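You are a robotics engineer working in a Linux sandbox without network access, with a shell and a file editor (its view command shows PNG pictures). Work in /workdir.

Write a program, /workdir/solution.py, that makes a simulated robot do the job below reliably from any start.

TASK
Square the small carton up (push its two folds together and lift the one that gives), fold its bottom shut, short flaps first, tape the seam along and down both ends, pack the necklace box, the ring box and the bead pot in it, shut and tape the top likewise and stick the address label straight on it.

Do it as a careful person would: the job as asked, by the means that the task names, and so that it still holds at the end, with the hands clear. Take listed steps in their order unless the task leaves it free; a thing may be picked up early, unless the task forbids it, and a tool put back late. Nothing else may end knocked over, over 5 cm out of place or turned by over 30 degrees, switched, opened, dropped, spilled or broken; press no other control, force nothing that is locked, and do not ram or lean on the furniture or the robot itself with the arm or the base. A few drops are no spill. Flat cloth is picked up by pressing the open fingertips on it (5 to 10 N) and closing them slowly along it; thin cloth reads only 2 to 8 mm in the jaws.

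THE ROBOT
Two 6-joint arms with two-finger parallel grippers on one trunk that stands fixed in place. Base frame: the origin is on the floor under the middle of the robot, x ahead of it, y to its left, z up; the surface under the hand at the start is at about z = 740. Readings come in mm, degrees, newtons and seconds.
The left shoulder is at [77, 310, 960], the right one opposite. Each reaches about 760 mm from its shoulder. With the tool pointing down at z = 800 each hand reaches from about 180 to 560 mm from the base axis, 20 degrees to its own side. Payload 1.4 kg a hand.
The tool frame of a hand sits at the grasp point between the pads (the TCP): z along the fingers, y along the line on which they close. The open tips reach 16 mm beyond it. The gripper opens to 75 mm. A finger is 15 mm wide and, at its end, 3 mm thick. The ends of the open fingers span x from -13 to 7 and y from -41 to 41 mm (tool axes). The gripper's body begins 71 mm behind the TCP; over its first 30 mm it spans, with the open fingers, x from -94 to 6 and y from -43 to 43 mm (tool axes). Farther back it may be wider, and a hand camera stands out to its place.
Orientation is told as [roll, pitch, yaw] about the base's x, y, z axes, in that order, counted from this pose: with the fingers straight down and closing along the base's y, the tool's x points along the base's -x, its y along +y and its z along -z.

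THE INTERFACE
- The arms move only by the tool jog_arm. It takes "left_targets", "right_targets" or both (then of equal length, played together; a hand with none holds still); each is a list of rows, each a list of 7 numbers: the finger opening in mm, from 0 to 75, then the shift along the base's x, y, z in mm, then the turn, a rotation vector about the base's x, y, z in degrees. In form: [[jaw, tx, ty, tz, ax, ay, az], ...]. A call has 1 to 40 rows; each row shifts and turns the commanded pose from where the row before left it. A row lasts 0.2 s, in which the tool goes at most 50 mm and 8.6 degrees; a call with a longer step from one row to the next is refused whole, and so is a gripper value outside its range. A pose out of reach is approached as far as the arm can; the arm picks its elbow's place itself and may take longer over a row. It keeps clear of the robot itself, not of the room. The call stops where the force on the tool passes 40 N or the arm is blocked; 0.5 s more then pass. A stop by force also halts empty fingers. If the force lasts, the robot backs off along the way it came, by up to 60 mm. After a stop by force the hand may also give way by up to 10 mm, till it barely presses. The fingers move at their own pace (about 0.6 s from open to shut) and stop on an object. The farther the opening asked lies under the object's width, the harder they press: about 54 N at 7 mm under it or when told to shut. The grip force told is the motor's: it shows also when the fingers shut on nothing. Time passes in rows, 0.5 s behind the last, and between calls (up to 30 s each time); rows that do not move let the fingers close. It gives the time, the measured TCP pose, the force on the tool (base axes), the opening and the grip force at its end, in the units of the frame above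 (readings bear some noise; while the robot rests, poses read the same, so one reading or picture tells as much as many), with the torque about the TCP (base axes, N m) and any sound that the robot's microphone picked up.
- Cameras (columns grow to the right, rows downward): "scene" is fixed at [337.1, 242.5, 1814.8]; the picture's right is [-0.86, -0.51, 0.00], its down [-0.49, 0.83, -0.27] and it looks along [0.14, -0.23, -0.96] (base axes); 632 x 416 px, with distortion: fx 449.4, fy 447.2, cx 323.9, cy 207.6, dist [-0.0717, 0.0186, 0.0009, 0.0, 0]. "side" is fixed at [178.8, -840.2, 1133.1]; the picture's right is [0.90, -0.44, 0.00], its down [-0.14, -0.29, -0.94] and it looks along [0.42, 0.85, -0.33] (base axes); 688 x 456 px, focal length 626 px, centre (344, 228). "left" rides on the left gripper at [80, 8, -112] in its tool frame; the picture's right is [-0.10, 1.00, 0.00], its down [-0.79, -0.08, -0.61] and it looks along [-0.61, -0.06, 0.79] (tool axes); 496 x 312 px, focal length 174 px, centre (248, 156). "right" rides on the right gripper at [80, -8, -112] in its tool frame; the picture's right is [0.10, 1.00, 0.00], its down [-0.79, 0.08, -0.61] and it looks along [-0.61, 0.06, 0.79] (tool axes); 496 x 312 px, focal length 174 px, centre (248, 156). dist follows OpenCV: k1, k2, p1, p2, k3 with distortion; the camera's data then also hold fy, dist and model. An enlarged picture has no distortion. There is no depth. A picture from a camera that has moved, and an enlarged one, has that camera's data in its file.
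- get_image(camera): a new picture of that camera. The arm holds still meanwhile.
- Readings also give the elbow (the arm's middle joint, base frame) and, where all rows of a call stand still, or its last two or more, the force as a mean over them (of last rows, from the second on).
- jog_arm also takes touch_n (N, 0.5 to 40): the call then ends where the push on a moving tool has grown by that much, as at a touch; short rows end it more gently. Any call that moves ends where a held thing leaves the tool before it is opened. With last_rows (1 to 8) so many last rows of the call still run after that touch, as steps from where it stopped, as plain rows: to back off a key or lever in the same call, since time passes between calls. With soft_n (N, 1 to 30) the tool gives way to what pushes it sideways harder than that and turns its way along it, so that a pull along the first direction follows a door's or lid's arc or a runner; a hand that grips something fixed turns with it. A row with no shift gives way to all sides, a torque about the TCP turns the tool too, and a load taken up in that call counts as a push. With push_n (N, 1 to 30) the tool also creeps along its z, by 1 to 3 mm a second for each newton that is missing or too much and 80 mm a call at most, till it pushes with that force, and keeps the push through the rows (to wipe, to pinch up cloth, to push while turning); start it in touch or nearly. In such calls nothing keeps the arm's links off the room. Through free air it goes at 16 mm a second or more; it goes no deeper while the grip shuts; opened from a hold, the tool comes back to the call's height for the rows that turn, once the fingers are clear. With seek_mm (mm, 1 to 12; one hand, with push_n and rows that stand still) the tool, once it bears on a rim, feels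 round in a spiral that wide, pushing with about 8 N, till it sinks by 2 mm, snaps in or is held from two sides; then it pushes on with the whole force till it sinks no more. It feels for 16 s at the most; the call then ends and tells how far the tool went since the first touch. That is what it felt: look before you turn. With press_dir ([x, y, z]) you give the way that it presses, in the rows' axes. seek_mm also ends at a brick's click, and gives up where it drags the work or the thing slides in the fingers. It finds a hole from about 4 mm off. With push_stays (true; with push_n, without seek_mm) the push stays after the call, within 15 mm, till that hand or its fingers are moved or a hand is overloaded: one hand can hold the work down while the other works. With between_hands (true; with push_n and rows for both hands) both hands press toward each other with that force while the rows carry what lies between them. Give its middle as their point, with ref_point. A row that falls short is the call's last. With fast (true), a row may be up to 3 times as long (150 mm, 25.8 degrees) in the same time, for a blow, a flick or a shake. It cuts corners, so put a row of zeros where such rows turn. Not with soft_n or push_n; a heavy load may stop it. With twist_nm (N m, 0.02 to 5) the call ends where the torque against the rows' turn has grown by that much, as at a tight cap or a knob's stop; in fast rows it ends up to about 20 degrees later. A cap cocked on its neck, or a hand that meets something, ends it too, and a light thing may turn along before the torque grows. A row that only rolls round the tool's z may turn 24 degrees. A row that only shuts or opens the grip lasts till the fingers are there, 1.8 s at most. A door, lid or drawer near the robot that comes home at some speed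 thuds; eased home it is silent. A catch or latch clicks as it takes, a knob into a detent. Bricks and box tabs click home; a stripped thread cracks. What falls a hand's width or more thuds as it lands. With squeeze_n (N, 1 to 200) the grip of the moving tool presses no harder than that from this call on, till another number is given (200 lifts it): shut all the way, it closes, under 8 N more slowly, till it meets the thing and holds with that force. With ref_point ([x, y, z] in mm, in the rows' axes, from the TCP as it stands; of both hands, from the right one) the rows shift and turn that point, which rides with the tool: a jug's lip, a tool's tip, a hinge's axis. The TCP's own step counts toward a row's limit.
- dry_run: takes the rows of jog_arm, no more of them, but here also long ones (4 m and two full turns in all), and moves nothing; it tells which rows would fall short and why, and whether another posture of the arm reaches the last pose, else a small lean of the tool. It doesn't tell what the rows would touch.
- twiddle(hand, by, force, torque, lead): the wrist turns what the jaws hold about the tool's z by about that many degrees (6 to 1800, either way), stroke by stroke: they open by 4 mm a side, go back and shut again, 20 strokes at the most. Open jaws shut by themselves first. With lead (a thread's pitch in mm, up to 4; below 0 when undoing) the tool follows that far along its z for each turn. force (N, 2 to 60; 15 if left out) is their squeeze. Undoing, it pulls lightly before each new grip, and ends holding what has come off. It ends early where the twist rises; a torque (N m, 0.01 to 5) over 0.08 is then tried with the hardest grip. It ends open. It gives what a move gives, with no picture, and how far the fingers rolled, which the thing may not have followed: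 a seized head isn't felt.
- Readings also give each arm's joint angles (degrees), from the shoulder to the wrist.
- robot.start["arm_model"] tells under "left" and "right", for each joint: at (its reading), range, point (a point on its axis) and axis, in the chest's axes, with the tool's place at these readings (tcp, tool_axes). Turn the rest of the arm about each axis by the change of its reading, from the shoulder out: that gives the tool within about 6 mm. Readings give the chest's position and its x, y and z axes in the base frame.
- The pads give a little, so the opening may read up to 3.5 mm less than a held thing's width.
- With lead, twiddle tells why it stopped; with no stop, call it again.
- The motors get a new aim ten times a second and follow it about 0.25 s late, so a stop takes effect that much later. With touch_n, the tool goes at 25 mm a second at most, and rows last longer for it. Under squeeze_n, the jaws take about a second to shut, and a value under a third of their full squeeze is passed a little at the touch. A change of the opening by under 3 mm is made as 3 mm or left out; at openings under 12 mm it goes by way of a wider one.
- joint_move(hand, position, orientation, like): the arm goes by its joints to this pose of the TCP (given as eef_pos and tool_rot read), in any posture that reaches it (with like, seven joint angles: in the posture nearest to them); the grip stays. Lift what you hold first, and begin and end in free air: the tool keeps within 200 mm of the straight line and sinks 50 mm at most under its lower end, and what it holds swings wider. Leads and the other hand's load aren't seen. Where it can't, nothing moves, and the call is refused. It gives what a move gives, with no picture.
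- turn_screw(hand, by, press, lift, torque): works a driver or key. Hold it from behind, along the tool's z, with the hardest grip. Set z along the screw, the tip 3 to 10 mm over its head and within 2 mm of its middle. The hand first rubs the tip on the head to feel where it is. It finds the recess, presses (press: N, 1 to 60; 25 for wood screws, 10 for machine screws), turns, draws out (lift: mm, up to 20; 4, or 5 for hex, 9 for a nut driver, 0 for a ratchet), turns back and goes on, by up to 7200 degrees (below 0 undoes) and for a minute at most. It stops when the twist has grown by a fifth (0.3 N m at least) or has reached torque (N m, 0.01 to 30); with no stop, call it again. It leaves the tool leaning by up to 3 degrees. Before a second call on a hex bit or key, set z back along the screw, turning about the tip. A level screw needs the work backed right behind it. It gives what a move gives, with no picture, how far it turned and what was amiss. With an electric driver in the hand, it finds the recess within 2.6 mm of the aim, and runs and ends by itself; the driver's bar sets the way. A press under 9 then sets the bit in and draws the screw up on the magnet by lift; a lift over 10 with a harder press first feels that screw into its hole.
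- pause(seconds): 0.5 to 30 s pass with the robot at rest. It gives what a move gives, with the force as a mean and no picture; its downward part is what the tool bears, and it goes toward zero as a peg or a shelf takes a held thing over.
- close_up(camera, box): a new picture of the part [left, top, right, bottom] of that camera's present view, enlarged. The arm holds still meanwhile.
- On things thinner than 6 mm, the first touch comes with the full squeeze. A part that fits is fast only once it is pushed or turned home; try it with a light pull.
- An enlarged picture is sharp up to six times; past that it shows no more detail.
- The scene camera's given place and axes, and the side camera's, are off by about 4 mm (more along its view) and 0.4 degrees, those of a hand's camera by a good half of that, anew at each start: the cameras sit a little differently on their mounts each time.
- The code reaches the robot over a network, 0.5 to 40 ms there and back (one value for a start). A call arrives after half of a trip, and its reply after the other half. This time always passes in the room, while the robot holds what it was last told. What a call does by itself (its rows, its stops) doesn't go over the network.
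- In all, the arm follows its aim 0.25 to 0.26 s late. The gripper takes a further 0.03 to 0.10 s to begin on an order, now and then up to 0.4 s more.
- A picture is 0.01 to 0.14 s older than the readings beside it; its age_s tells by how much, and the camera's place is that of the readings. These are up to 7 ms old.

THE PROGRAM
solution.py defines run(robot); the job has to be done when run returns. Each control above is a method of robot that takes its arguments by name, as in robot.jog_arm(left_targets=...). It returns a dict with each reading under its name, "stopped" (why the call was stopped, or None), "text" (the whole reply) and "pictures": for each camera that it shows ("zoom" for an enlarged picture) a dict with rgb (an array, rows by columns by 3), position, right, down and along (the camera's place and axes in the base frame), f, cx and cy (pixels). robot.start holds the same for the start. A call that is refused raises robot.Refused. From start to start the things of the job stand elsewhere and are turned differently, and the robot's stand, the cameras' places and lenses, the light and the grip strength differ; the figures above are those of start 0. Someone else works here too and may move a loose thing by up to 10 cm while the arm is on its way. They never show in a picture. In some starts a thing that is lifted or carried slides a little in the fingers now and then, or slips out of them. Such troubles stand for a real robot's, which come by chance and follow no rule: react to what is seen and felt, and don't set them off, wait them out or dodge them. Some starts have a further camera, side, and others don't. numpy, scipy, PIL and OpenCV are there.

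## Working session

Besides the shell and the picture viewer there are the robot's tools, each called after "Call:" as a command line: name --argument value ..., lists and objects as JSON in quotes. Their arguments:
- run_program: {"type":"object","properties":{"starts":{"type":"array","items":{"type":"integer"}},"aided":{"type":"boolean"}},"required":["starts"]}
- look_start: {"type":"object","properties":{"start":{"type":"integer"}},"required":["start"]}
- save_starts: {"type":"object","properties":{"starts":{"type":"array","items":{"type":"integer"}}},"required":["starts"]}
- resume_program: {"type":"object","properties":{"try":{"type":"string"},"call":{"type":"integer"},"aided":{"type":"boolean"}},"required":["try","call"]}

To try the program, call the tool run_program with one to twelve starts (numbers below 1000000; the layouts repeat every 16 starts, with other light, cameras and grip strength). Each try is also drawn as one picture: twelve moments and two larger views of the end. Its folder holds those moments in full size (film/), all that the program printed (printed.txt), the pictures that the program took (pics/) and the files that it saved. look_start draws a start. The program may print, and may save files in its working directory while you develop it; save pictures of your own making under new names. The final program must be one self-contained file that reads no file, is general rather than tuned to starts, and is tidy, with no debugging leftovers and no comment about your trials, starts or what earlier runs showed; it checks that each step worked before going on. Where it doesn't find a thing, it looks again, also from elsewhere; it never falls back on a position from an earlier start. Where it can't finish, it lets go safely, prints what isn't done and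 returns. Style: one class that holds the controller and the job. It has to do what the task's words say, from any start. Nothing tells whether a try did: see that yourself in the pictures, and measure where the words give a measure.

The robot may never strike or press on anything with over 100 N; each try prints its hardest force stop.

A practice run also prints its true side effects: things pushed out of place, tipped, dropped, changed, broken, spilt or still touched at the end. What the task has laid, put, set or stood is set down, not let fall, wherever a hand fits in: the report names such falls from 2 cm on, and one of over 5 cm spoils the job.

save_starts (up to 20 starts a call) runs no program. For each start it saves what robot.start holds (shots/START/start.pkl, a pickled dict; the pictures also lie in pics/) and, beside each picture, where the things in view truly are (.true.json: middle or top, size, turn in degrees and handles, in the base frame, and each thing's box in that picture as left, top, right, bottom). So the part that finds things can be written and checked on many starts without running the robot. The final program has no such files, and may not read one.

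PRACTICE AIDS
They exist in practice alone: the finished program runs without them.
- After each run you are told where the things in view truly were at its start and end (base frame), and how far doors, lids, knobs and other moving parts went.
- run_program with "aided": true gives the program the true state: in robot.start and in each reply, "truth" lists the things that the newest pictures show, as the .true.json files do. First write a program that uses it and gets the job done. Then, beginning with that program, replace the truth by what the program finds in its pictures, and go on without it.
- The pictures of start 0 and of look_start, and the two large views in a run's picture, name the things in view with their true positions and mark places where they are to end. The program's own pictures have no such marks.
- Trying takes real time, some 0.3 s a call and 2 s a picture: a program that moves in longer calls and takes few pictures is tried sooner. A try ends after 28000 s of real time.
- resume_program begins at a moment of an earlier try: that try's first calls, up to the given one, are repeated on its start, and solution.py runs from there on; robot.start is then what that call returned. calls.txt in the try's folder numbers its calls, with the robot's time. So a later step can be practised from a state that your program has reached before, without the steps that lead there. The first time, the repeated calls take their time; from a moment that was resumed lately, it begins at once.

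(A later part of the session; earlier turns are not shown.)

```bash
cd /workdir && cat src/10_motion.py src/80_job.py
```

```text
class Packer:
    def __init__(self, robot):
        self.robot = robot
        self.read = dict(robot.start)
        self.scene = robot.start["pictures"]["scene"]
        self.skew = {hand: np.zeros(12) for hand in SIDE}
        self.held = {hand: np.zeros((0, 3)) for hand in SIDE}       # points of what a hand carries, in its frame
        self.poses, self.things = {}, {}                            # what stands on the table, and blocks around it
        self.taken = {}                                             # for a hand: what it carries, from where, and the way there
        self.gun_home = self.grip = self.pinch = None               # where the tape gun lay; how it and the label are held
        self.rolling = None                                         # the place for rolling the carton over
        self.former = None                                          # the carton's pose before the last step
        self.surveyed, self.seams, self.packed, self.labelled = False, 0, {}, False        # how far the job has got
        self.top = None                                             # the table top's outline
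        self.tints = {}                                             # the table top's colour in each camera
        self.asked, self.way = {}, {}
        for hand in SIDE:
            self.take_over(hand, min(75.0, self.read[hand + "_width"]))

    # ---------------------------------------------------------------- moving

    def call(self, name, **arguments):
        reply = getattr(self.robot, name)(**arguments)
        self.read.update(reply)
        return reply

    def reading(self, hand):
        turned = Rotation.from_euler("xyz", self.read[hand + "_tool_rot"], degrees=True).as_matrix()
        return np.array(self.read[hand + "_eef_pos"], float), turned @ DOWN

    def place(self, hand, q):
        """Where the tool truly is when the motors read these angles."""
        p, R = chain(hand, q + self.skew[hand][:6])[2:]
        return p + self.skew[hand][6:9], R

    def joints(self, hand, way):
        """The motors' angles that truly bring the tool to a way."""
        return joints_for(hand, way.p - self.skew[hand][6:9], way.R) - self.skew[hand][:6]

    def pose(self, hand):
        return self.place(hand, joints_for(hand, *self.reading(hand)))

    def tip(self, hand, at=TIP):
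        p, R = self.pose(hand)
        return p + R @ at

    def width(self, hand):
        return self.read[hand + "_width"]

    def take_over(self, hand, jaw):
        """Go on from where the hand is, as the robot does after a stop."""
        self.asked[hand] = self.reading(hand)
        self.way[hand] = Way(*self.pose(hand), jaw, NONE, NONE)

    def command(self, hand, way):
        """The pose to ask of the soft arm so that it comes to lie, and to push, as the way says."""
        q = self.joints(hand, way)
        points, hinges, p, _ = chain(hand, q)
        give = np.degrees((np.cross(hinges, p - points) @ way.force / 1000 + hinges @ way.torque) / STIFF)
        q = q + give * LAG / max(norm(chain(hand, q + give)[2] - p), LAG)
        wanted = chain(hand, q)[2]
        low, high = np.maximum(RANGE[:, 0] + 1.5, vec(-180, -180, BEND + 6, -180, -180, -180)), RANGE[:, 1] - 1.5
        for _ in range(3):                  # at a joint's end the others make up for the place
            if (q >= low).all() and (q <= high).all():
                break
            q = np.clip(q, low, high)
            points, hinges, p, _ = chain(hand, q)
            slopes = np.radians(np.cross(hinges, p - points)).T * ((q > low) & (q < high))
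            q = q + np.linalg.solve(slopes.T @ slopes + np.diag([1.0, 1, 1, 4, 4, 4]), slopes.T @ (wanted - p))
        return chain(hand, np.clip(q, low, high))[2:]

    def move(self, left=None, right=None, speed=200.0, spin=40.0, rest=0, **options):
        """Take the hands through their ways together, on straight lines."""
        plans = {hand: [ways] if isinstance(ways, Way) else list(ways)
                 for hand, ways in (("left", left), ("right", right)) if ways is not None}
        stations = {hand: [(self.way[hand], self.asked[hand])] for hand in plans}
        for k in range(max(map(len, plans.values()))):
            legs = {hand: (stations[hand][-1][0], plans[hand][min(k, len(plans[hand]) - 1)]) for hand in plans}
            seconds = max(max(norm(b.p - a.p) / speed, norm(turn_vector(b.R @ a.R.T)) / spin,
                              norm(self.command(hand, b)[0] - self.command(hand, a)[0]) / speed)
                          for hand, (a, b) in legs.items())
            count = max(1, int(np.ceil(seconds / 0.2 - 1e-6)))
            for step in range(1, count + 1):
                self.add_station(stations, {hand: between(*legs[hand], step / count) for hand in plans})
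        for line in stations.values():
            line += line[-1:] * rest
        for first in range(0, len(next(iter(stations.values()))) - 1, 40):
            self.play({hand: line[first:first + 41] for hand, line in stations.items()}, options)

    def go(self, hand, ways, **options):
        self.move(**{hand: ways}, **options)

    def add_station(self, stations, ways):
        """Append one step for each hand, cut into as many rows as the robot's limits ask for."""
        goals = {hand: self.command(hand, way) for hand, way in ways.items()}
        starts = {hand: stations[hand][-1][1] for hand in ways}
        steps = {hand: (goals[hand][0] - starts[hand][0], turn_vector(goals[hand][1] @ starts[hand][1].T)) for hand in ways}
        count = int(max(max(norm(shift) / 49, norm(twist) / 8.5) for shift, twist in steps.values())) + 1
        for hand, (shift, twist) in steps.items():
            p, R = starts[hand]
            stations[hand] += [(ways[hand], (p + shift * k / count, turn(twist, k / count) @ R)) for k in range(1, count + 1)]

    def play(self, stations, options):
        rows = {hand + "_targets": [[float(way.jaw), *map(float, p - p0), *map(float, turn_vector(R @ R0.T))]
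                                    for (_, (p0, R0)), (way, (p, R)) in zip(line, line[1:])]
                for hand, line in stations.items()}
        reply = self.call("jog_arm", **rows, **options)
        short = re.search(r"out of reach[^\n]*?row (\d+)", reply["text"])
        for hand, line in stations.items():
            self.way[hand], self.asked[hand] = line[min(int(short.group(1)), len(line) - 1) if short else -1]
            if reply["stopped"]:
                self.take_over(hand, self.way[hand].jaw)
        if reply["stopped"] or short:
            raise Trouble(f"an arm was stopped ({reply['stopped'] or 'out of reach'})")

    def shifted(self, hand, by=NONE, **changes):
        """The hand's present way, shifted and without its push."""
        return self.way[hand]._replace(**{"p": self.way[hand].p + by, "force": NONE, "torque": NONE, **changes})

    def settle(self, hand, way, at=TIP, within=1.5):
        """Go to a way through free air, and make up for what the joints' friction leaves over."""
        aim = way
        for _ in range(3):
            self.go(hand, aim, speed=100, rest=1)
            miss = way.p + way.R @ at - self.tip(hand, at)
            if norm(miss) < within or norm(miss) > 15:
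                break
            aim = aim._replace(p=aim.p + miss)
        return aim.p - way.p

    # ---------------------------------------------------------------- finding a path

    def hand_points(self, hand, p, R, jaw):
        return np.vstack([p + np.vstack([*hand_parts(jaw), self.held[hand]]) @ R.T, wrist_motor(hand, p, R)])

    def room(self, hand, q, jaw):
        """How far a posture keeps from each obstacle, less the distance that is wanted there."""
        other, way = OTHER[hand], self.way[OTHER[hand]]
        points, theirs = self.hand_points(hand, *self.place(hand, q), jaw), self.hand_points(other, *way[:3])
        arm, their_arm = spine(hand, q), spine(other, self.joints(other, way))
        return vec(*[min(outside(points, block) - 22, outside(arm[14:], block) - 55)
                     for block in sum(self.things.values(), ROOM)],
                   norm(arm[:, None] - their_arm).min() - 165, norm(points[:, None] - theirs).min() - 40,
                   norm(points[:, None] - their_arm).min() - 70, norm(theirs[:, None] - arm).min() - 70,
                   norm(points[:, None] - arm[:14]).min() - 70, 3 * leeway(hand, q) - 9)

    def fits(self, hand, way):
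        return self.room(hand, self.joints(hand, way), way.jaw).min() > 0

    def others(self, *names):
        return [other for other in self.things if other not in names]

    def gap(self, points, names):
        """How far some points keep from the named things."""
        return min([outside(points, block) for name in names for block in self.things.get(name, ())] + [100])

    def ease(self, hand, ways, names=()):
        """The least leeway of the arm, or the least gap between the hand and the named things, in some ways."""
        return min(min(leeway(hand, self.joints(hand, way)), self.gap(self.hand_points(hand, *way[:3]), names)) for way in ways)

    def reaching(self, hand, points, R):
        """Tool axes that are tilted outwards just enough to reach all of some points with the fingertips."""
        across = np.cross(unit((points[0] - vec(60, 300 * SIDE[hand], 0)) * vec(1, 1, 0)), Z)
        tilted = [turn(across, tilt) @ R for tilt in range(0, 46, 3)]
        return max(tilted, key=lambda R: min(self.ease(hand, [touch(point, R) for point in points]), 7))

    def travel(self, hand, goal, upright=False, speed=240):
        """Go to a way around all obstacles, turning the joints evenly; upright keeps the hand's load level."""
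        start = self.way[hand]
        ends = [self.joints(hand, way) for way in (start, goal)]
        if leeway(hand, ends[1]) < 0:
            raise Trouble(f"the {hand} arm can't reach its goal")
        jaw = max(start.jaw, goal.jaw) if not len(self.held[hand]) else self.width(hand)
        least = [np.minimum(self.room(hand, q, jaw), 0) - 3 for q in ends]

        def postures(knots, step):
            return [q for a, b in zip(knots, knots[1:]) for q in np.linspace(a, b, int(np.abs(b - a).max() / step) + 2)[1:]]

        def clear(q, slack):
            R = self.place(hand, q)[1]
            if upright and (R @ start.R.T)[2, 2] < cos(35):
                return False
            wanted = np.minimum(*[np.minimum(low + 0.8 * np.abs(q - end).max(), 0) for low, end in zip(least, ends)])
            wanted[:-1] = np.minimum(wanted[:-1], -slack)
            return (self.room(hand, q, jaw) >= wanted).all()

        def raised(way, height, aside=NONE):
            inward = unit((vec(60, 300 * SIDE[hand], 0) - way.p) * vec(1, 1, 0))
            return self.joints(hand, way._replace(p=way.p + aside + Z * height + inward * 0.4 * max(height - 80, 0)))

        random = np.random.default_rng(0)
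        routes = [[]] + [[raised(start, a), raised(goal, b)] for a, b in product((0, 50, 110, 160, 210), repeat=2)]
        routes += [[raised(start, a, 60 * level(bearing)), raised(goal, b, 60 * level(bearing) * (b > 100))]
                   for a, b, bearing in product((80, 160, 220), (0, 50, 160), range(0, 360, 60))]
        routes += [[(ends[0] + ends[1]) / 2 + random.normal(size=6) * vec(15, 25, 25, 30, 25, 10) * (1 + k / 400)] for k in range(600)]
        routes += [[end + random.normal(size=6) * vec(15, 20, 20, 25, 20, 10) for end in ends] for _ in range(900)]
        routes = [[ends[0], *route, ends[1]] for route in routes]
        routes.sort(key=lambda knots: norm(np.diff(knots, axis=0) * vec(2, 2, 2, 1, 1, 0.5)).sum())
        for slack, knots in product((0, 9), routes):
            if all(clear(q, slack) for part in (knots[1:-1], postures(knots, 15), postures(knots, 3)) for q in part):
                path = [self.place(hand, q) for q in postures(knots, 8)]
                ways = [between(start, goal, (k + 1) / len(path))._replace(p=p, R=R) for k, (p, R) in enumerate(path)]
                return self.go(hand, ways[:-1] + [goal], speed=speed, spin=42)
        raise Trouble(f"no free path for the {hand} arm")

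    def approach(self, left, right):
        """Bring both hands to their ways, one after the other."""
        goals = {"left": left, "right": right}
        first = max(SIDE, key=lambda hand: self.room(hand, self.joints(hand, goals[hand]), goals[hand].jaw)[-6:-2].min())
        if self.room(first, self.joints(first, goals[first]), goals[first].jaw)[-6:-2].min() < -20:
            self.park(OTHER[first])
        for hand in (first, OTHER[first]):
            self.travel(hand, goals[hand])
        self.confirm()

    def park(self, *hands):
        """Take hands out of the work's and the scene camera's way."""
        for hand in hands:
            side = SIDE[hand]
            way = touch(vec(230, 540 * side, 990), turn(Z, 50 * side) @ turn(Y, -20) @ DOWN, 0 if len(self.held[hand]) else 75)
            if norm(way.p - self.way[hand].p) > 10:
                self.travel(hand, way)


    # ---------------------------------------------------------------- the job

    def stands_at(self, place):
        off = self.poses["carton"][:3] - place
        share = 1.5 if any(place is folding for folding in FOLDING) else 1
        return norm(off[:2]) < 13 * share and abs(off[2]) < 5 * share

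    def next_step(self):
        """What the state of the work asks for next, and the method that does it; None when all is done."""
        if not self.surveyed:
            return "find all things", self.survey
        for name in (*GOODS, "tape gun"):
            if name not in self.poses and name not in self.packed:
                return f"find the {name}", partial(self.recover, name)
        if "carton" not in self.poses:
            return "square the carton up", self.square_up
        (tilt, skewed, lower), stage = self.poses["carton"][[3, 4, 9]].round(), self.stage()
        end, folding = ("top", FOLDING[1]) if self.seams else ("bottom", FOLDING[0])
        waiting = [name for name in GOODS if name not in self.packed]
        if not lower and self.in_the_way(WORK):
            return "put the goods aside", partial(self.clear_away, WORK)
        if tilt and skewed > 28:
            return "square the carton up", self.reopen
        if tilt or not (self.seams or stage or self.stands_at(folding)):
            return f"stand the carton with its {end} up", self.stand
        if self.seams == 2:
            off = self.poses["tape gun"] - self.gun_home
            if not self.labelled:
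                return "stick the label on", self.stick_label
            if norm(off[:2]) > 35 or abs(off[2]) > 22:
                return "put the tape gun back", partial(self.turn_gun, lambda _: self.gun_home)
            return None
        if self.seams and not lower:
            place, what, action = self.rolling, "roll the carton over", self.roll_over
        elif self.seams and waiting:
            place, what, action = folding, f"pack the {waiting[0]}", partial(self.pack, waiting[0])
        elif stage < 2:
            hand = ("right", "left")[stage]
            place, what, action = folding, f"fold the {end}'s {hand} flap", partial(self.fold_short, hand)
        elif stage < 4:
            place, what, action = folding, f"fold the {end}'s {('far', 'near')[stage - 2]} flap", partial(self.fold_long, 5 - 2 * stage)
        else:
            place, what, action = TAPING, f"tape the {end}", self.tape
        return (what, action) if self.stands_at(place) else (f"slide the carton to where it can {what}", partial(self.slide, place))

    def review(self):
        """Park the hands and look where the loose things are now."""
        self.park(*sorted(SIDE, key=lambda hand: -self.way[hand].p[2]))
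        if "carton" in self.poses:
            self.measure()
        view = self.overview()
        for name in (*GOODS, "tape gun"):
            for within in (0, 150) if name in self.poses else ():
                pose, misfit = self.locate(name, [view], self.poses[name], within, turns=None if name in GOODS else 45)
                if misfit < 0.35:
                    if norm((pose - self.poses[name])[:2]) > 8:
                        self.know(name, pose); log('moved', name, pose, misfit)
                    break

    def back_off(self):
        """After a failure: draw the hands back from what they touch, and put down what they still carry."""
        for hand in SIDE:
            self.go(hand, self.shifted(hand), rest=8)
            if not len(self.held[hand]) or hand in self.taken and self.width(hand) < 12:
                self.let_go(hand, max(self.way[hand].jaw, 20))
            for step in [-self.way[hand].R[:, 2] * 50] * (hand not in self.taken) + [Z * 30] * 7:
                way = self.shifted(hand, step)
                if self.gap(self.hand_points(hand, *self.way[hand][:3]), self.things) < 15 and self.ease(hand, [way]) > 2:
                    self.go(hand, way, speed=80)
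        for hand, (name, pose, way) in list(self.taken.items()):
            if name == "tape gun":
                self.lay_gun(pose)
            else:
                self.set_down(hand, name, pose, way)

    def attempt(self, action):
        """Do something; gives whether it went without trouble."""
        try:
            action()
            return True
        except (Trouble, self.robot.Refused) as trouble:
            print(f"trouble: {trouble}")
            return False

    def work(self):
        """Do step after step and look at the result of each; one that fails is begun anew, up to three times."""
        tries = Counter()
        while step := self.next_step():
            what, action = step
            tries[what] += 1
            if tries[what] > 4:
                break
            self.former = self.poses.get("carton")
            if not self.attempt(action):
                self.attempt(self.back_off)
            if self.surveyed and not (self.attempt(self.review) or self.attempt(self.review)):
                break
        self.attempt(partial(self.park, *SIDE))
        print(f"Not done: {what}, and all that follows it." if step else "The carton is packed, taped and labelled.")
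```

```bash
cd /workdir && cat src/20_look.py src/90_dev.py
```

```text
    # ---------------------------------------------------------------- looking

    def view(self, camera, picture):
        """Make a view of a picture: the camera's true place, colours against the table top's, the robot masked."""
        colour = np.log(cv2.GaussianBlur(picture["rgb"].astype(np.float32), (0, 0), 0.7) + 6)
        view = View(np.array(picture["position"]), np.column_stack([picture[key] for key in ("right", "down", "along")]),
                    picture["f"], vec(picture["cx"], picture["cy"]),
                    colour[..., 0] - colour[..., 1], colour[..., 1] - colour[..., 2], colour[..., 1], None)
        if camera in SIDE:
            view = self.mounted(camera, view, self.reading(camera), self.skew[camera])
        parts = []
        for hand in SIDE:
            p, R = self.pose(hand)
            own = hand_parts(self.width(hand))[:3 if hand == camera else 5]
            parts += [p + grown(part, 5 if hand == camera else 10) @ R.T for part in own]
            if hand != camera:
                parts += [point + grid(*[(-50, 50)] * 3) for point in spine(hand, joints_for(hand, p, R))]
                parts += [grown(wrist_motor(hand, p, R), 12)]
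        free = silhouette(view, [part for part in parts if ((part - view.p) @ view.R)[:, 2].min() > 5]) == 0
        top = silhouette(view, [grid((x, x + 50), (y, y + 50), (TABLE,)) for x in range(350, 700, 50) for y in range(-650, 400, 50)
                                if (vec(x, y, TABLE) - view.p) @ view.R[:, 2] > 80]) > 0
        top &= free & (np.abs(view.red) < 0.2) & (np.abs(view.yellow - 0.05) < 0.25) & (view.light > np.log(70))
        if top.mean() > 0.08 or camera not in self.tints:
            self.tints[camera] = [np.median(channel[top if top.any() else free]) for channel in view[4:7]]
        return View(*view[:4], *(channel - tint for channel, tint in zip(view[4:7], self.tints[camera])), free)

    @staticmethod
    def mounted(hand, view, reading, skew):
        """A hand camera's view, moved from its reported place to its true one."""
        p, R = chain(hand, joints_for(hand, *reading) + skew[:6])[2:]
        change = R @ reading[1].T
        return view._replace(p=p + skew[6:9] + R @ skew[9:] + change @ (view.p - reading[0]), R=change @ view.R)

    def look(self, camera):
        return self.view(camera, self.call("get_image", camera=camera)["pictures"][camera])

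    def overview(self, point=None, size=None):
        """An undistorted picture by the scene camera: of all that it sees, or of a stretch around a point."""
        whole = self.scene["rgb"].shape[1::-1]
        box = vec(0, 0, *whole)
        if point is not None:
            local = (point - self.scene["position"]) @ np.column_stack([self.scene[key] for key in ("right", "down", "along")])
            middle = local[:2] / local[2] * self.scene["f"] + (self.scene["cx"], self.scene["cy"])
            half = np.minimum(vec(whole[0] / whole[1], 1) * self.scene["f"] * size / 2 / local[2], box[2:] / 2)
            middle = np.clip(middle, half, whole - half)
            box = np.concatenate([middle - half, middle + half])
        return self.view("scene", self.call("close_up", camera="scene", box=[int(v) for v in box])["pictures"]["zoom"])

    def viewpoints(self, hand, point, distances, heights=(50, 62, 74, 86)):
        """Ways from which the hand's camera sees a point above the fingers, with their joint angles."""
        found = []
        for distance, height, bearing, roll in product(distances, heights, range(0, 360, 20), range(0, 360, 30)):
            towards = level(bearing) * cos(height) - Z * sin(height)
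            R = axes(towards, level(roll) + Z * 0.01) @ turn(Y, 10)
            way = touch(point - towards * distance, R, 75, at=LENS)
            q = self.joints(hand, way)
            if (q > RANGE[:, 0] + 10).all() and (q < RANGE[:, 1] - 10).all() and q[2] > BEND + 25:
                found.append((way, q))
        return found

    def look_at(self, hand, point, distance, wish=lambda way: 0.0, **options):
        """Take a picture of a point with a hand, from the nearest good place."""
        here = self.joints(hand, self.way[hand])
        choices = self.viewpoints(hand, point, (distance, distance * 1.2), **options)
        for way, _ in sorted(choices, key=lambda choice: wish(choice[0]) + 0.3 * norm(choice[1] - here)):
            if self.fits(hand, way):
                self.travel(hand, way)
                return self.look(hand)
        raise Trouble(f"the {hand} hand finds no place to look from")

    def know(self, name, pose):
        """Keep a thing's pose and a block around it; None takes it off the table."""
        self.poses.pop(name, None)
        self.things.pop(name, None)
        if pose is not None:
            parts = placed([LABEL_ROOM], *pose) if name == "label" else KINDS[name].shape(pose)
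            parts = parts[1:] + placed(GUN_REST, *pose) if name == "tape gun" else [np.vstack(parts)]
            self.poses[name], self.things[name] = vec(*pose), [around(part, pose[2]) for part in parts]

    def sight(self, view, name, but=()):
        """A view with the mask of a thing's colour, and where neither the robot nor another thing interferes."""
        others = [grown(part, 4)
                  for other, pose in self.poses.items() if other not in (name, *but) for part in KINDS[other].shape(pose)]
        if "tape gun" in self.poses and name != "tape gun":
            others += [grown(part, 4) for part in placed(GUN_REST, *self.poses["tape gun"])]
        if name == "carton" and self.packed:
            others += placed([grid((-88, 88), (-58, 58), (0, 62))], *self.poses["carton"][:3])
        known = view.free & (silhouette(view, [part for part in others if ((part - view.p) @ view.R[:, 2]).min() > 5]) == 0)
        if name in ("bead pot", "ring box", "feeder", "carton"):
            known &= silhouette(view, self.patches(view, limit=700 if name == "carton" else 1000)) > 0
        return view, KINDS[name].colour(view), known

    def patches(self, view, near=None, within=None, limit=1000):
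        """Squares that cover the table top, or its part near a point, in front of a camera."""
        middles = grid(np.arange(200, limit, 20), np.arange(-900, 800, 20), (TABLE,))
        middles = middles[(middles - view.p) @ view.R[:, 2] > 40]
        if near is not None:
            middles = middles[norm(middles[:, :2] - near[:2]) < within]
        return [middle + grid((-10, 10), (-10, 10), (0,)) for middle in middles if self.inland(middle) > 10]

    def inland(self, point):
        """How far a point lies inside the table top's outline."""
        return cv2.pointPolygonTest(self.top, (float(point[0]), float(point[1])), True)

    def find_table(self, view):
        sheet = np.stack(np.meshgrid(np.arange(0, 1300, 4.0), np.arange(-1100, 1000, 4.0), TABLE), axis=-1)[:, :, 0]
        plain = table_colour(view) & view.free
        plain = cv2.morphologyEx((sample(view, plain, sheet) > 0.5).astype(np.uint8), cv2.MORPH_OPEN, np.ones((5, 5)))
        _, regions, stats, _ = cv2.connectedComponentsWithStats(plain)
        if len(stats) < 2:
            raise Trouble("the table isn't seen")
        self.top = cv2.convexHull(sheet[regions == 1 + stats[1:, cv2.CC_STAT_AREA].argmax()][:, :2].astype(np.float32))

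    def locate(self, name, views, guess, within=0, spread=(12, 12, 6), turns=None, but=()):
        """A thing's pose in some views, looked for within a distance of a guess; and how badly it matches."""
        kind = KINDS[name]
        sights = [self.sight(view, name, but) for view in views]
        if within:
            turns = period_of(name, guess) / 2 if turns is None else turns
            region = self.patches(views[0], vec(*guess), within)
            guess = search(sights[0], kind.shape, guess, guess[2] + np.arange(-turns, turns + 1, 7.5), region)
        pose, _, misfit = fit(sights, kind.shape, guess, spread)
        return pose, misfit

    def spot(self, name, view, guess, within):
        """Locate a thing in a view; one of the goods may stand or lie."""
        guesses = [(*guess[:3], tilt) for tilt in (0, 90)] if name in GOODS else [guess]
        found = [self.locate(name, [view], each, within, but=("flat carton",) * (name in GOODS)) for each in guesses]
        return min(found, key=lambda each: each[1] + 0.04 * (name in GOODS and each[0][3] > 0))

    def hunt(self, name, guess=(450, -100, 0)):
        """Find a thing anywhere on the table: with the scene camera, or else with the hands' cameras."""
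        self.know(name, None)
        pose, misfit = self.spot(name, self.overview(), guess, 1500)
        places = sorted(product((400, 580), range(-560, 400, 180)), key=lambda place: norm(place - vec(*guess[:2])))
        while misfit > 0.4 and places:
            place = vec(*places.pop(0), TABLE)
            hand = "left" if place[1] > -100 else "right"
            self.park(OTHER[hand])
            pose, misfit = self.spot(name, self.look_at(hand, place, 300), [*place[:2], guess[2]], 200)
        if misfit > 0.4:
            raise Trouble(f"the {name} isn't found")
        self.know(name, pose)
        return pose

    def is_there(self, hand, name, within):
        """Measure a thing under a hand with its camera; tells whether it is about where it was thought to be."""
        before = self.poses[name]
        pose, misfit = self.spot(name, self.look(hand), before, 130); log('seen', name, pose, misfit)
        if misfit > 0.35:
            self.go(hand, self.shifted(hand, Z * 50))
            self.park(hand)
            self.hunt(name, before)
            return False
        period = period_of(name, pose)
        pose[2] = nearest(pose[2], before[2], period) if period > 45 else before[2]
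        self.know(name, pose)
        return norm(pose - before) < within

    def confirm(self, view=None):
        """Make sure that the carton still stands where it was measured, as far as the arms let it be seen."""
        name = "carton" if "carton" in self.poses else "flat carton"
        middle = self.things[name][0].p
        view, card, known = self.sight(view or self.overview(middle, 620), name)
        cover = silhouette(view, KINDS[name].shape(self.poses[name])) > 0
        pixel = norm(middle - view.p) / view.f
        close = cv2.blur(cover.astype(np.float32), (int(120 / pixel),) * 2) > 0.01
        loads = [grown(self.way[hand].p + load @ self.way[hand].R.T, 10) for hand, load in self.held.items() if len(load)]
        wrong = known & close & (silhouette(view, loads) == 0) & np.where(cover, table_colour(view), card > 0.5)
        wrong = cv2.morphologyEx(wrong.astype(np.uint8), cv2.MORPH_OPEN, np.ones((int(12 / pixel),) * 2)); log('confirm', round(wrong.sum() * pixel ** 2))
        if wrong.sum() * pixel ** 2 > 900:
            raise Trouble("the carton has been moved")

    def survey(self):
        """Find the table and all things on it, and learn where the hands truly are."""
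        self.things["unknown"] = [Block(vec(520, 0, TABLE), np.eye(3), vec(280, 900, 75))]
        self.park(*sorted(SIDE, key=lambda hand: -SIDE[hand] * self.way[hand].p[1]))
        view = self.overview()
        self.find_table(view)
        missing = []
        for name in ("tape gun", "flat carton", "feeder", *GOODS):
            pose, misfit = self.locate(name, [view], (500, -100, 0, *[0] * (name in GOODS)), 1500)
            if misfit < 0.4:
                self.know(name, pose)
            else:
                missing.append(name)
        if "flat carton" in missing:
            missing.remove("flat carton")
            self.hunt("flat carton")
        self.measure_flat()
        if not missing:
            del self.things["unknown"]
        for hand in SIDE:
            self.calibrate(hand)
        for name in missing:
            self.hunt(name)
        self.find_label()
        self.things.pop("unknown", None)
        sweep = grid(np.linspace(-106, 106, 9), np.linspace(-75, 150, 8), (50,))
        self.rolling = max(ROLLING, key=lambda place: min(self.gap(placed([sweep], *place)[0], FIXED), 45))
        self.surveyed = True

    def measure_flat(self):
        """Measure the flat carton; the slots between its upper flaps tell which end is which."""
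        x, y, yaw = self.poses["flat carton"]
        view = self.overview(vec(x, y, TABLE) + 70 * level(yaw), 520)
        pose, misfit = self.locate("flat carton", [view], (x, y, yaw), 130, turns=30)
        if misfit > 0.15:
            pose = self.hunt("flat carton", (x, y, yaw))
            view = self.overview(vec(*pose[:2], TABLE) + 70 * level(pose[2]), 520)
        ends = [pose, vec(*pose[:2] + 140 * level(pose[2])[:2], pose[2] + 180)]
        slots = grid(np.arange(33, 48), (-105, -90, -75, 75, 90, 105), (12,))
        dark = [sample(view, view.light, placed([slots], *end)[0].reshape(-1, 6, 3)).min(axis=0).mean() for end in ends]
        pose = self.locate("flat carton", [view], ends[int(np.argmin(dark))])[0]
        self.know("flat carton", (*pose[:2], nearest(pose[2], -80)))

    def calibrate(self, hand):
        """Learn how the arm differs from its readings, from pictures of the flat carton in many postures."""
        for _ in range(3):
            pose = self.poses["flat carton"]
            choices = self.viewpoints(hand, vec(*pose[:2], TABLE) + 70 * level(pose[2]), (290, 350, 410), (38, 50, 62, 74, 86))
            choices = [choice for choice in choices if self.fits(hand, choice[0])]
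            chosen, shots = [], []
            for _ in range(min(7, len(choices))):
                chosen.append(max(choices, key=lambda choice: min(
                    [norm((choice[1] - q) * vec(0.5, 1, 1, 1, 1.5, 0.6)) for _, q in chosen] or [-abs(choice[1][5])])))
            for way, _ in sorted(chosen, key=lambda choice: choice[1][5]):
                self.travel(hand, way)
                shots.append((self.look(hand), self.reading(hand)))
            self.park(hand)
            self.measure_flat()
            skew, agreeing = self.skew_from(hand, shots)
            if agreeing >= 4 and norm(self.poses["flat carton"] - pose) < 3:
                self.skew[hand] = skew
                self.way[hand] = Way(*self.place(hand, joints_for(hand, *self.asked[hand])), 75, NONE, NONE)
                return
        raise Trouble(f"the {hand} arm can't be calibrated")

    def skew_from(self, hand, shots):
        """The skew that explains pictures of the flat carton, and how many of them agree with it."""
        parts = KINDS["flat carton"].shape(self.poses["flat carton"])

        def misses(skew):
            out = [skew / SKEW_SPREAD]
            for (view, reading), seen, weight in matches:
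                true = self.mounted(hand, view, reading, skew)
                out.append(0.3 * weight @ np.concatenate([true.p - seen.p, turn_vector(true.R @ seen.R.T)]))
            return np.concatenate(out)

        skew = np.zeros(12)
        for blurs, spread, limit in (((10, 7, 4, 2), 1.0, 0.1), ((7, 4, 2), 0.6, 0.06), ((4, 2, 1, 1), 0.6, 0.03)):
            matches = []
            for shot in shots:
                view = self.mounted(hand, *shot, skew)
                change, information, misfit = fit([self.sight(view, "flat carton")], lambda _: parts, np.zeros(6),
                                                  vec(12, 12, 12, 3, 3, 3) * spread, blurs, nudged)
                if misfit < limit:
                    matches.append((shot, nudged(view, change), np.linalg.cholesky(information).T))
            skew = least_squares(misses, skew, loss="cauchy", f_scale=1.5).x
        return skew, int((norm(misses(skew)[12:].reshape(-1, 6)) < 4).sum())



# ======================================================================== development only
import os, pickle, json, warnings, time, traceback
warnings.simplefilter('ignore')
np.set_printoptions(precision=1, suppress=True, linewidth=200)
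_log = open('log.txt', 'w')
def log(*a): print(*[round(float(x), 2) if isinstance(x, (float, np.floating)) else x for x in a], file=_log, flush=True)
class _P(pickle.Pickler):
    def persistent_id(self, o):
        if isinstance(o, type) and globals().get(o.__name__) is o and o.__module__ == Packer.__module__: return o.__name__
class _U(pickle.Unpickler):
    def persistent_load(self, n): return globals()[n]
VERBOSE = [False]; STOP = [None]; TRACE = [None]
class Halt(Exception): pass
class Dev(Packer):
    def __init__(self, robot):
        self.n = 0; self.truth = {}; self.cams = dict(robot.start.get('pictures') or {}); self.offset = None; self.misfit = 0
        if 'scene' not in self.cams: robot.start['pictures'] = {'scene': None}
        super().__init__(robot); self.note(robot.start)
    def note(self, r):
        for t in r.get('truth') or []: self.truth[t['name']] = dict(t, n=self.n)
    def call(self, name, **kw):
        self.n += 1; r = super().call(name, **kw); self.note(r)
        if name == 'get_image': self.cams[kw['camera']] = r['pictures'][kw['camera']]
        if name == 'jog_arm':
            for l in r['text'].split('\n'):
                if l and not l.startswith(('time_s', 'left_', 'right_', 'chest', 'truth', 'stops so far')) and 'joints allow' not in l: log(f'   !#{self.n}', l[:230])
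        return r
    def move(self, left=None, right=None, **kw):
        for h, ws in (('left', left), ('right', right)):
            for w in ([] if ws is None else [ws] if isinstance(ws, Way) else ws):
                q = self.joints(h, w); sl = leeway(h, q)
                if sl < 0.5: log(f'   IK#{self.n+1}', h, w.p, q, round(sl, 1))
        try: return super().move(left, right, **kw)
        finally:
            if VERBOSE[0]: self.show(hands=[h for h, w in (('left', left), ('right', right)) if w is not None])
            names = [f.name for f in traceback.extract_stack()]
            if TRACE[0] in names and not {'travel', *TRACE[1:]} & set(names): self.trace(f'#{self.n}')
    def show(self, tag='', hands=SIDE):
        for h in hands:
            p, R = self.pose(h); w = self.way[h]
            log(f"#{self.n} {tag} {h[0]} tip={self.tip(h)} err={p+R@TIP-w.p-w.R@TIP} dr={np.linalg.norm(turn_vector(R@w.R.T)):.1f} F={-np.array(self.read[h+'_ft_force'])} want={w.force} w={self.read[h+'_width']} q={joints_for(h,*self.reading(h)).round()}")
    def pic(self, cam): return self.call('get_image', camera=cam)['pictures'][cam]
    def peek(self, cam, P, size):
        if cam not in self.cams: self.pic(cam)
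        c = self.cams[cam]; d = P - c['position']; z = d @ c['along']; u = c['cx'] + c['f'] * (d @ c['right']) / z; v = c['cy'] + c['f'] * (d @ c['down']) / z
        k = c['f'] * size / 2 / z; H, W = c['rgb'].shape[:2]
        return self.call('close_up', camera=cam, box=[int(max(0, u - k * W / H)), int(max(0, v - k)), int(min(W, u + k * W / H)), int(min(H, v + k))])['pictures']['zoom']
    def ang(self):
        T = self.truth; g = lambda n: T.get('small carton ' + n, {}).get('now'); r = lambda e: ' '.join(str(None if g(x + e) is None else round(g(x + e))) for x in ('left', 'right', 'front', 'back'))
        return f"wall {g('left wall')} bot {r(' bottom flap')} top {r(' top flap')}"
    def save(self, name, **kw):
        _P(open(f'/workdir/ck/{name}.pkl', 'wb')).dump(({k: v for k, v in self.__dict__.items() if k not in ('robot', 'last')}, kw))
    def restore(self, name):
        d, kw = _U(open(f'/workdir/ck/{name}.pkl', 'rb')).load(); self.__dict__.update(d); return kw
    def true_frame(self):
        T = {k[13:]: np.array(t['centre']) for k, t in self.truth.items() if k.startswith('small carton') and 'centre' in t and t['n'] == self.n}
        P = {k[13:]: np.array(t['pivot']) for k, t in self.truth.items() if k.endswith('flap') and t['n'] == self.n}
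        M = {'': (0, 0, -71.7), 'back wall': (0, 0, 71.7), 'left wall': (-101.7, 0, 0), 'right wall': (101.7, 0, 0)}
        a = [M[k] for k in M if k in T]; b = [T[k] for k in M if k in T]
        for k, p in P.items():
            s, e, _ = k.split(); m = M['' if s == 'front' else s + ' wall']; a.append((m[0], (47 if s in ('left', 'right') else 50.5) * (1 if e == 'top' else -1), m[2])); b.append(p)
        assert len(a) > 3
        a, b = np.array(a, float), np.array(b, float); R = Rotation.align_vectors(b - b.mean(0), a - a.mean(0))[0].as_matrix()
        return b.mean(0) - R @ a.mean(0), R[:, 0], R[:, 1]
    def measure_flat(self):
        super().measure_flat(); t = self.truth.get('small carton'); p = self.poses['flat carton']
        if t and self.offset is None: self.offset = (vec(*t['centre'][:2], 0), p - vec(*t['centre'][:2], nearest(t['yaw'], p[2], 180)))
    def true(self, name):
        t = self.truth[name]; o, d = self.offset
        return o + turn(Z, d[2]) @ (vec(*t['centre']) - o) + vec(*d[:2], 0), t.get('yaw', 0) + d[2]
    def overview(self, *a):
        v = super().overview(*a); self.last = v; return v
    def look(self, cam):
        v = super().look(cam); self.last = v; return v
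    def trace(self, tag, *a):
        self.peek('side' if 'side' in self.cams else 'scene', self.things.get('carton', self.things.get('flat carton'))[0].p + Z * 20, 400)
        log(tag, self.ang(), *[self.tip(h) for h in SIDE], [(round(norm(self.asked[h][0]-self.reading(h)[0])), round(norm(vec(*self.read[h+'_ft_force'])))) for h in SIDE], *[np.array(x) for x in a])
    def trace_label(self, tag, *a):
        if 'address label' not in self.truth: return
        t = self.truth['address label']; p, yaw = self.true('address label'); o, ex, f = self.frame()
        if t['n'] == self.n: log(f'#{self.n}', tag, (p - self.rim()) @ np.column_stack([ex, f, Z]), nearest(yaw + 90 - self.poses['carton'][2], 0, 180), t['tilt'], t['foot_top_z'], *a)
    def note_tape(self, tag, r):
        F = -vec(*self.read['right_ft_force']) - 4.7 * Z; _, ex, f = self.frame()
        log(f'      t#{self.n}', tag, r, 'F', vec(F @ ex, F @ f, F[2]))
    def measure(self):
        try: super().measure()
        finally:
            try:
                p, ex, up = self.true_frame(); o, d = self.offset; T = turn(Z, d[2]); t = vec(*(o + T @ (p - o) + vec(*d[:2], 0))[:2], nearest(heading(T @ ex), -60, 180))
            except Exception: t = ''
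            log(f'   m#{self.n} {self.misfit:.2f}', self.poses.get('carton', vec()).round().astype(int), t, self.ang())
            v = self.last; pickle.dump((tuple(v._replace(red=v.red.astype(np.float16), yellow=v.yellow.astype(np.float16), light=v.light.astype(np.float16))), dict(self.poses), dict(self.truth), self.top), open(f'v{self.n:03d}.pkl', 'wb'))
    def next_step(self):
        s = super().next_step(); self.save(f'{os.path.basename(os.getcwd())[:3]}_{start_no()}_{self.n}')
        log(f"STEP #{self.n} {self.read['time_s']:.0f}s", s and s[0])
        if s and STOP[0] and STOP[0] in s[0]: raise Halt()
        return s
    def attempt(self, action):
        def logged():
            try: action()
            except (Trouble, self.robot.Refused) as e:
                log(f'TROUBLE #{self.n}', e, [f'{f.name}:{f.lineno}' for f in traceback.extract_tb(e.__traceback__)][1:])
                if STOP[0] == 'trouble': raise Halt()
                raise
        return super().attempt(logged)
def start_no(): return os.getcwd().split('start')[-1]
def run(robot):
    c = Dev(robot); t = time.process_time()
    try: main(c, start_no())
    except Halt: pass
    except Exception as e: log(*[f'{f.name}:{f.lineno}' for f in traceback.extract_tb(e.__traceback__)], repr(e)[:300]); print('FAILED', repr(e)[:150])
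    log('END cpu', time.process_time() - t)
```

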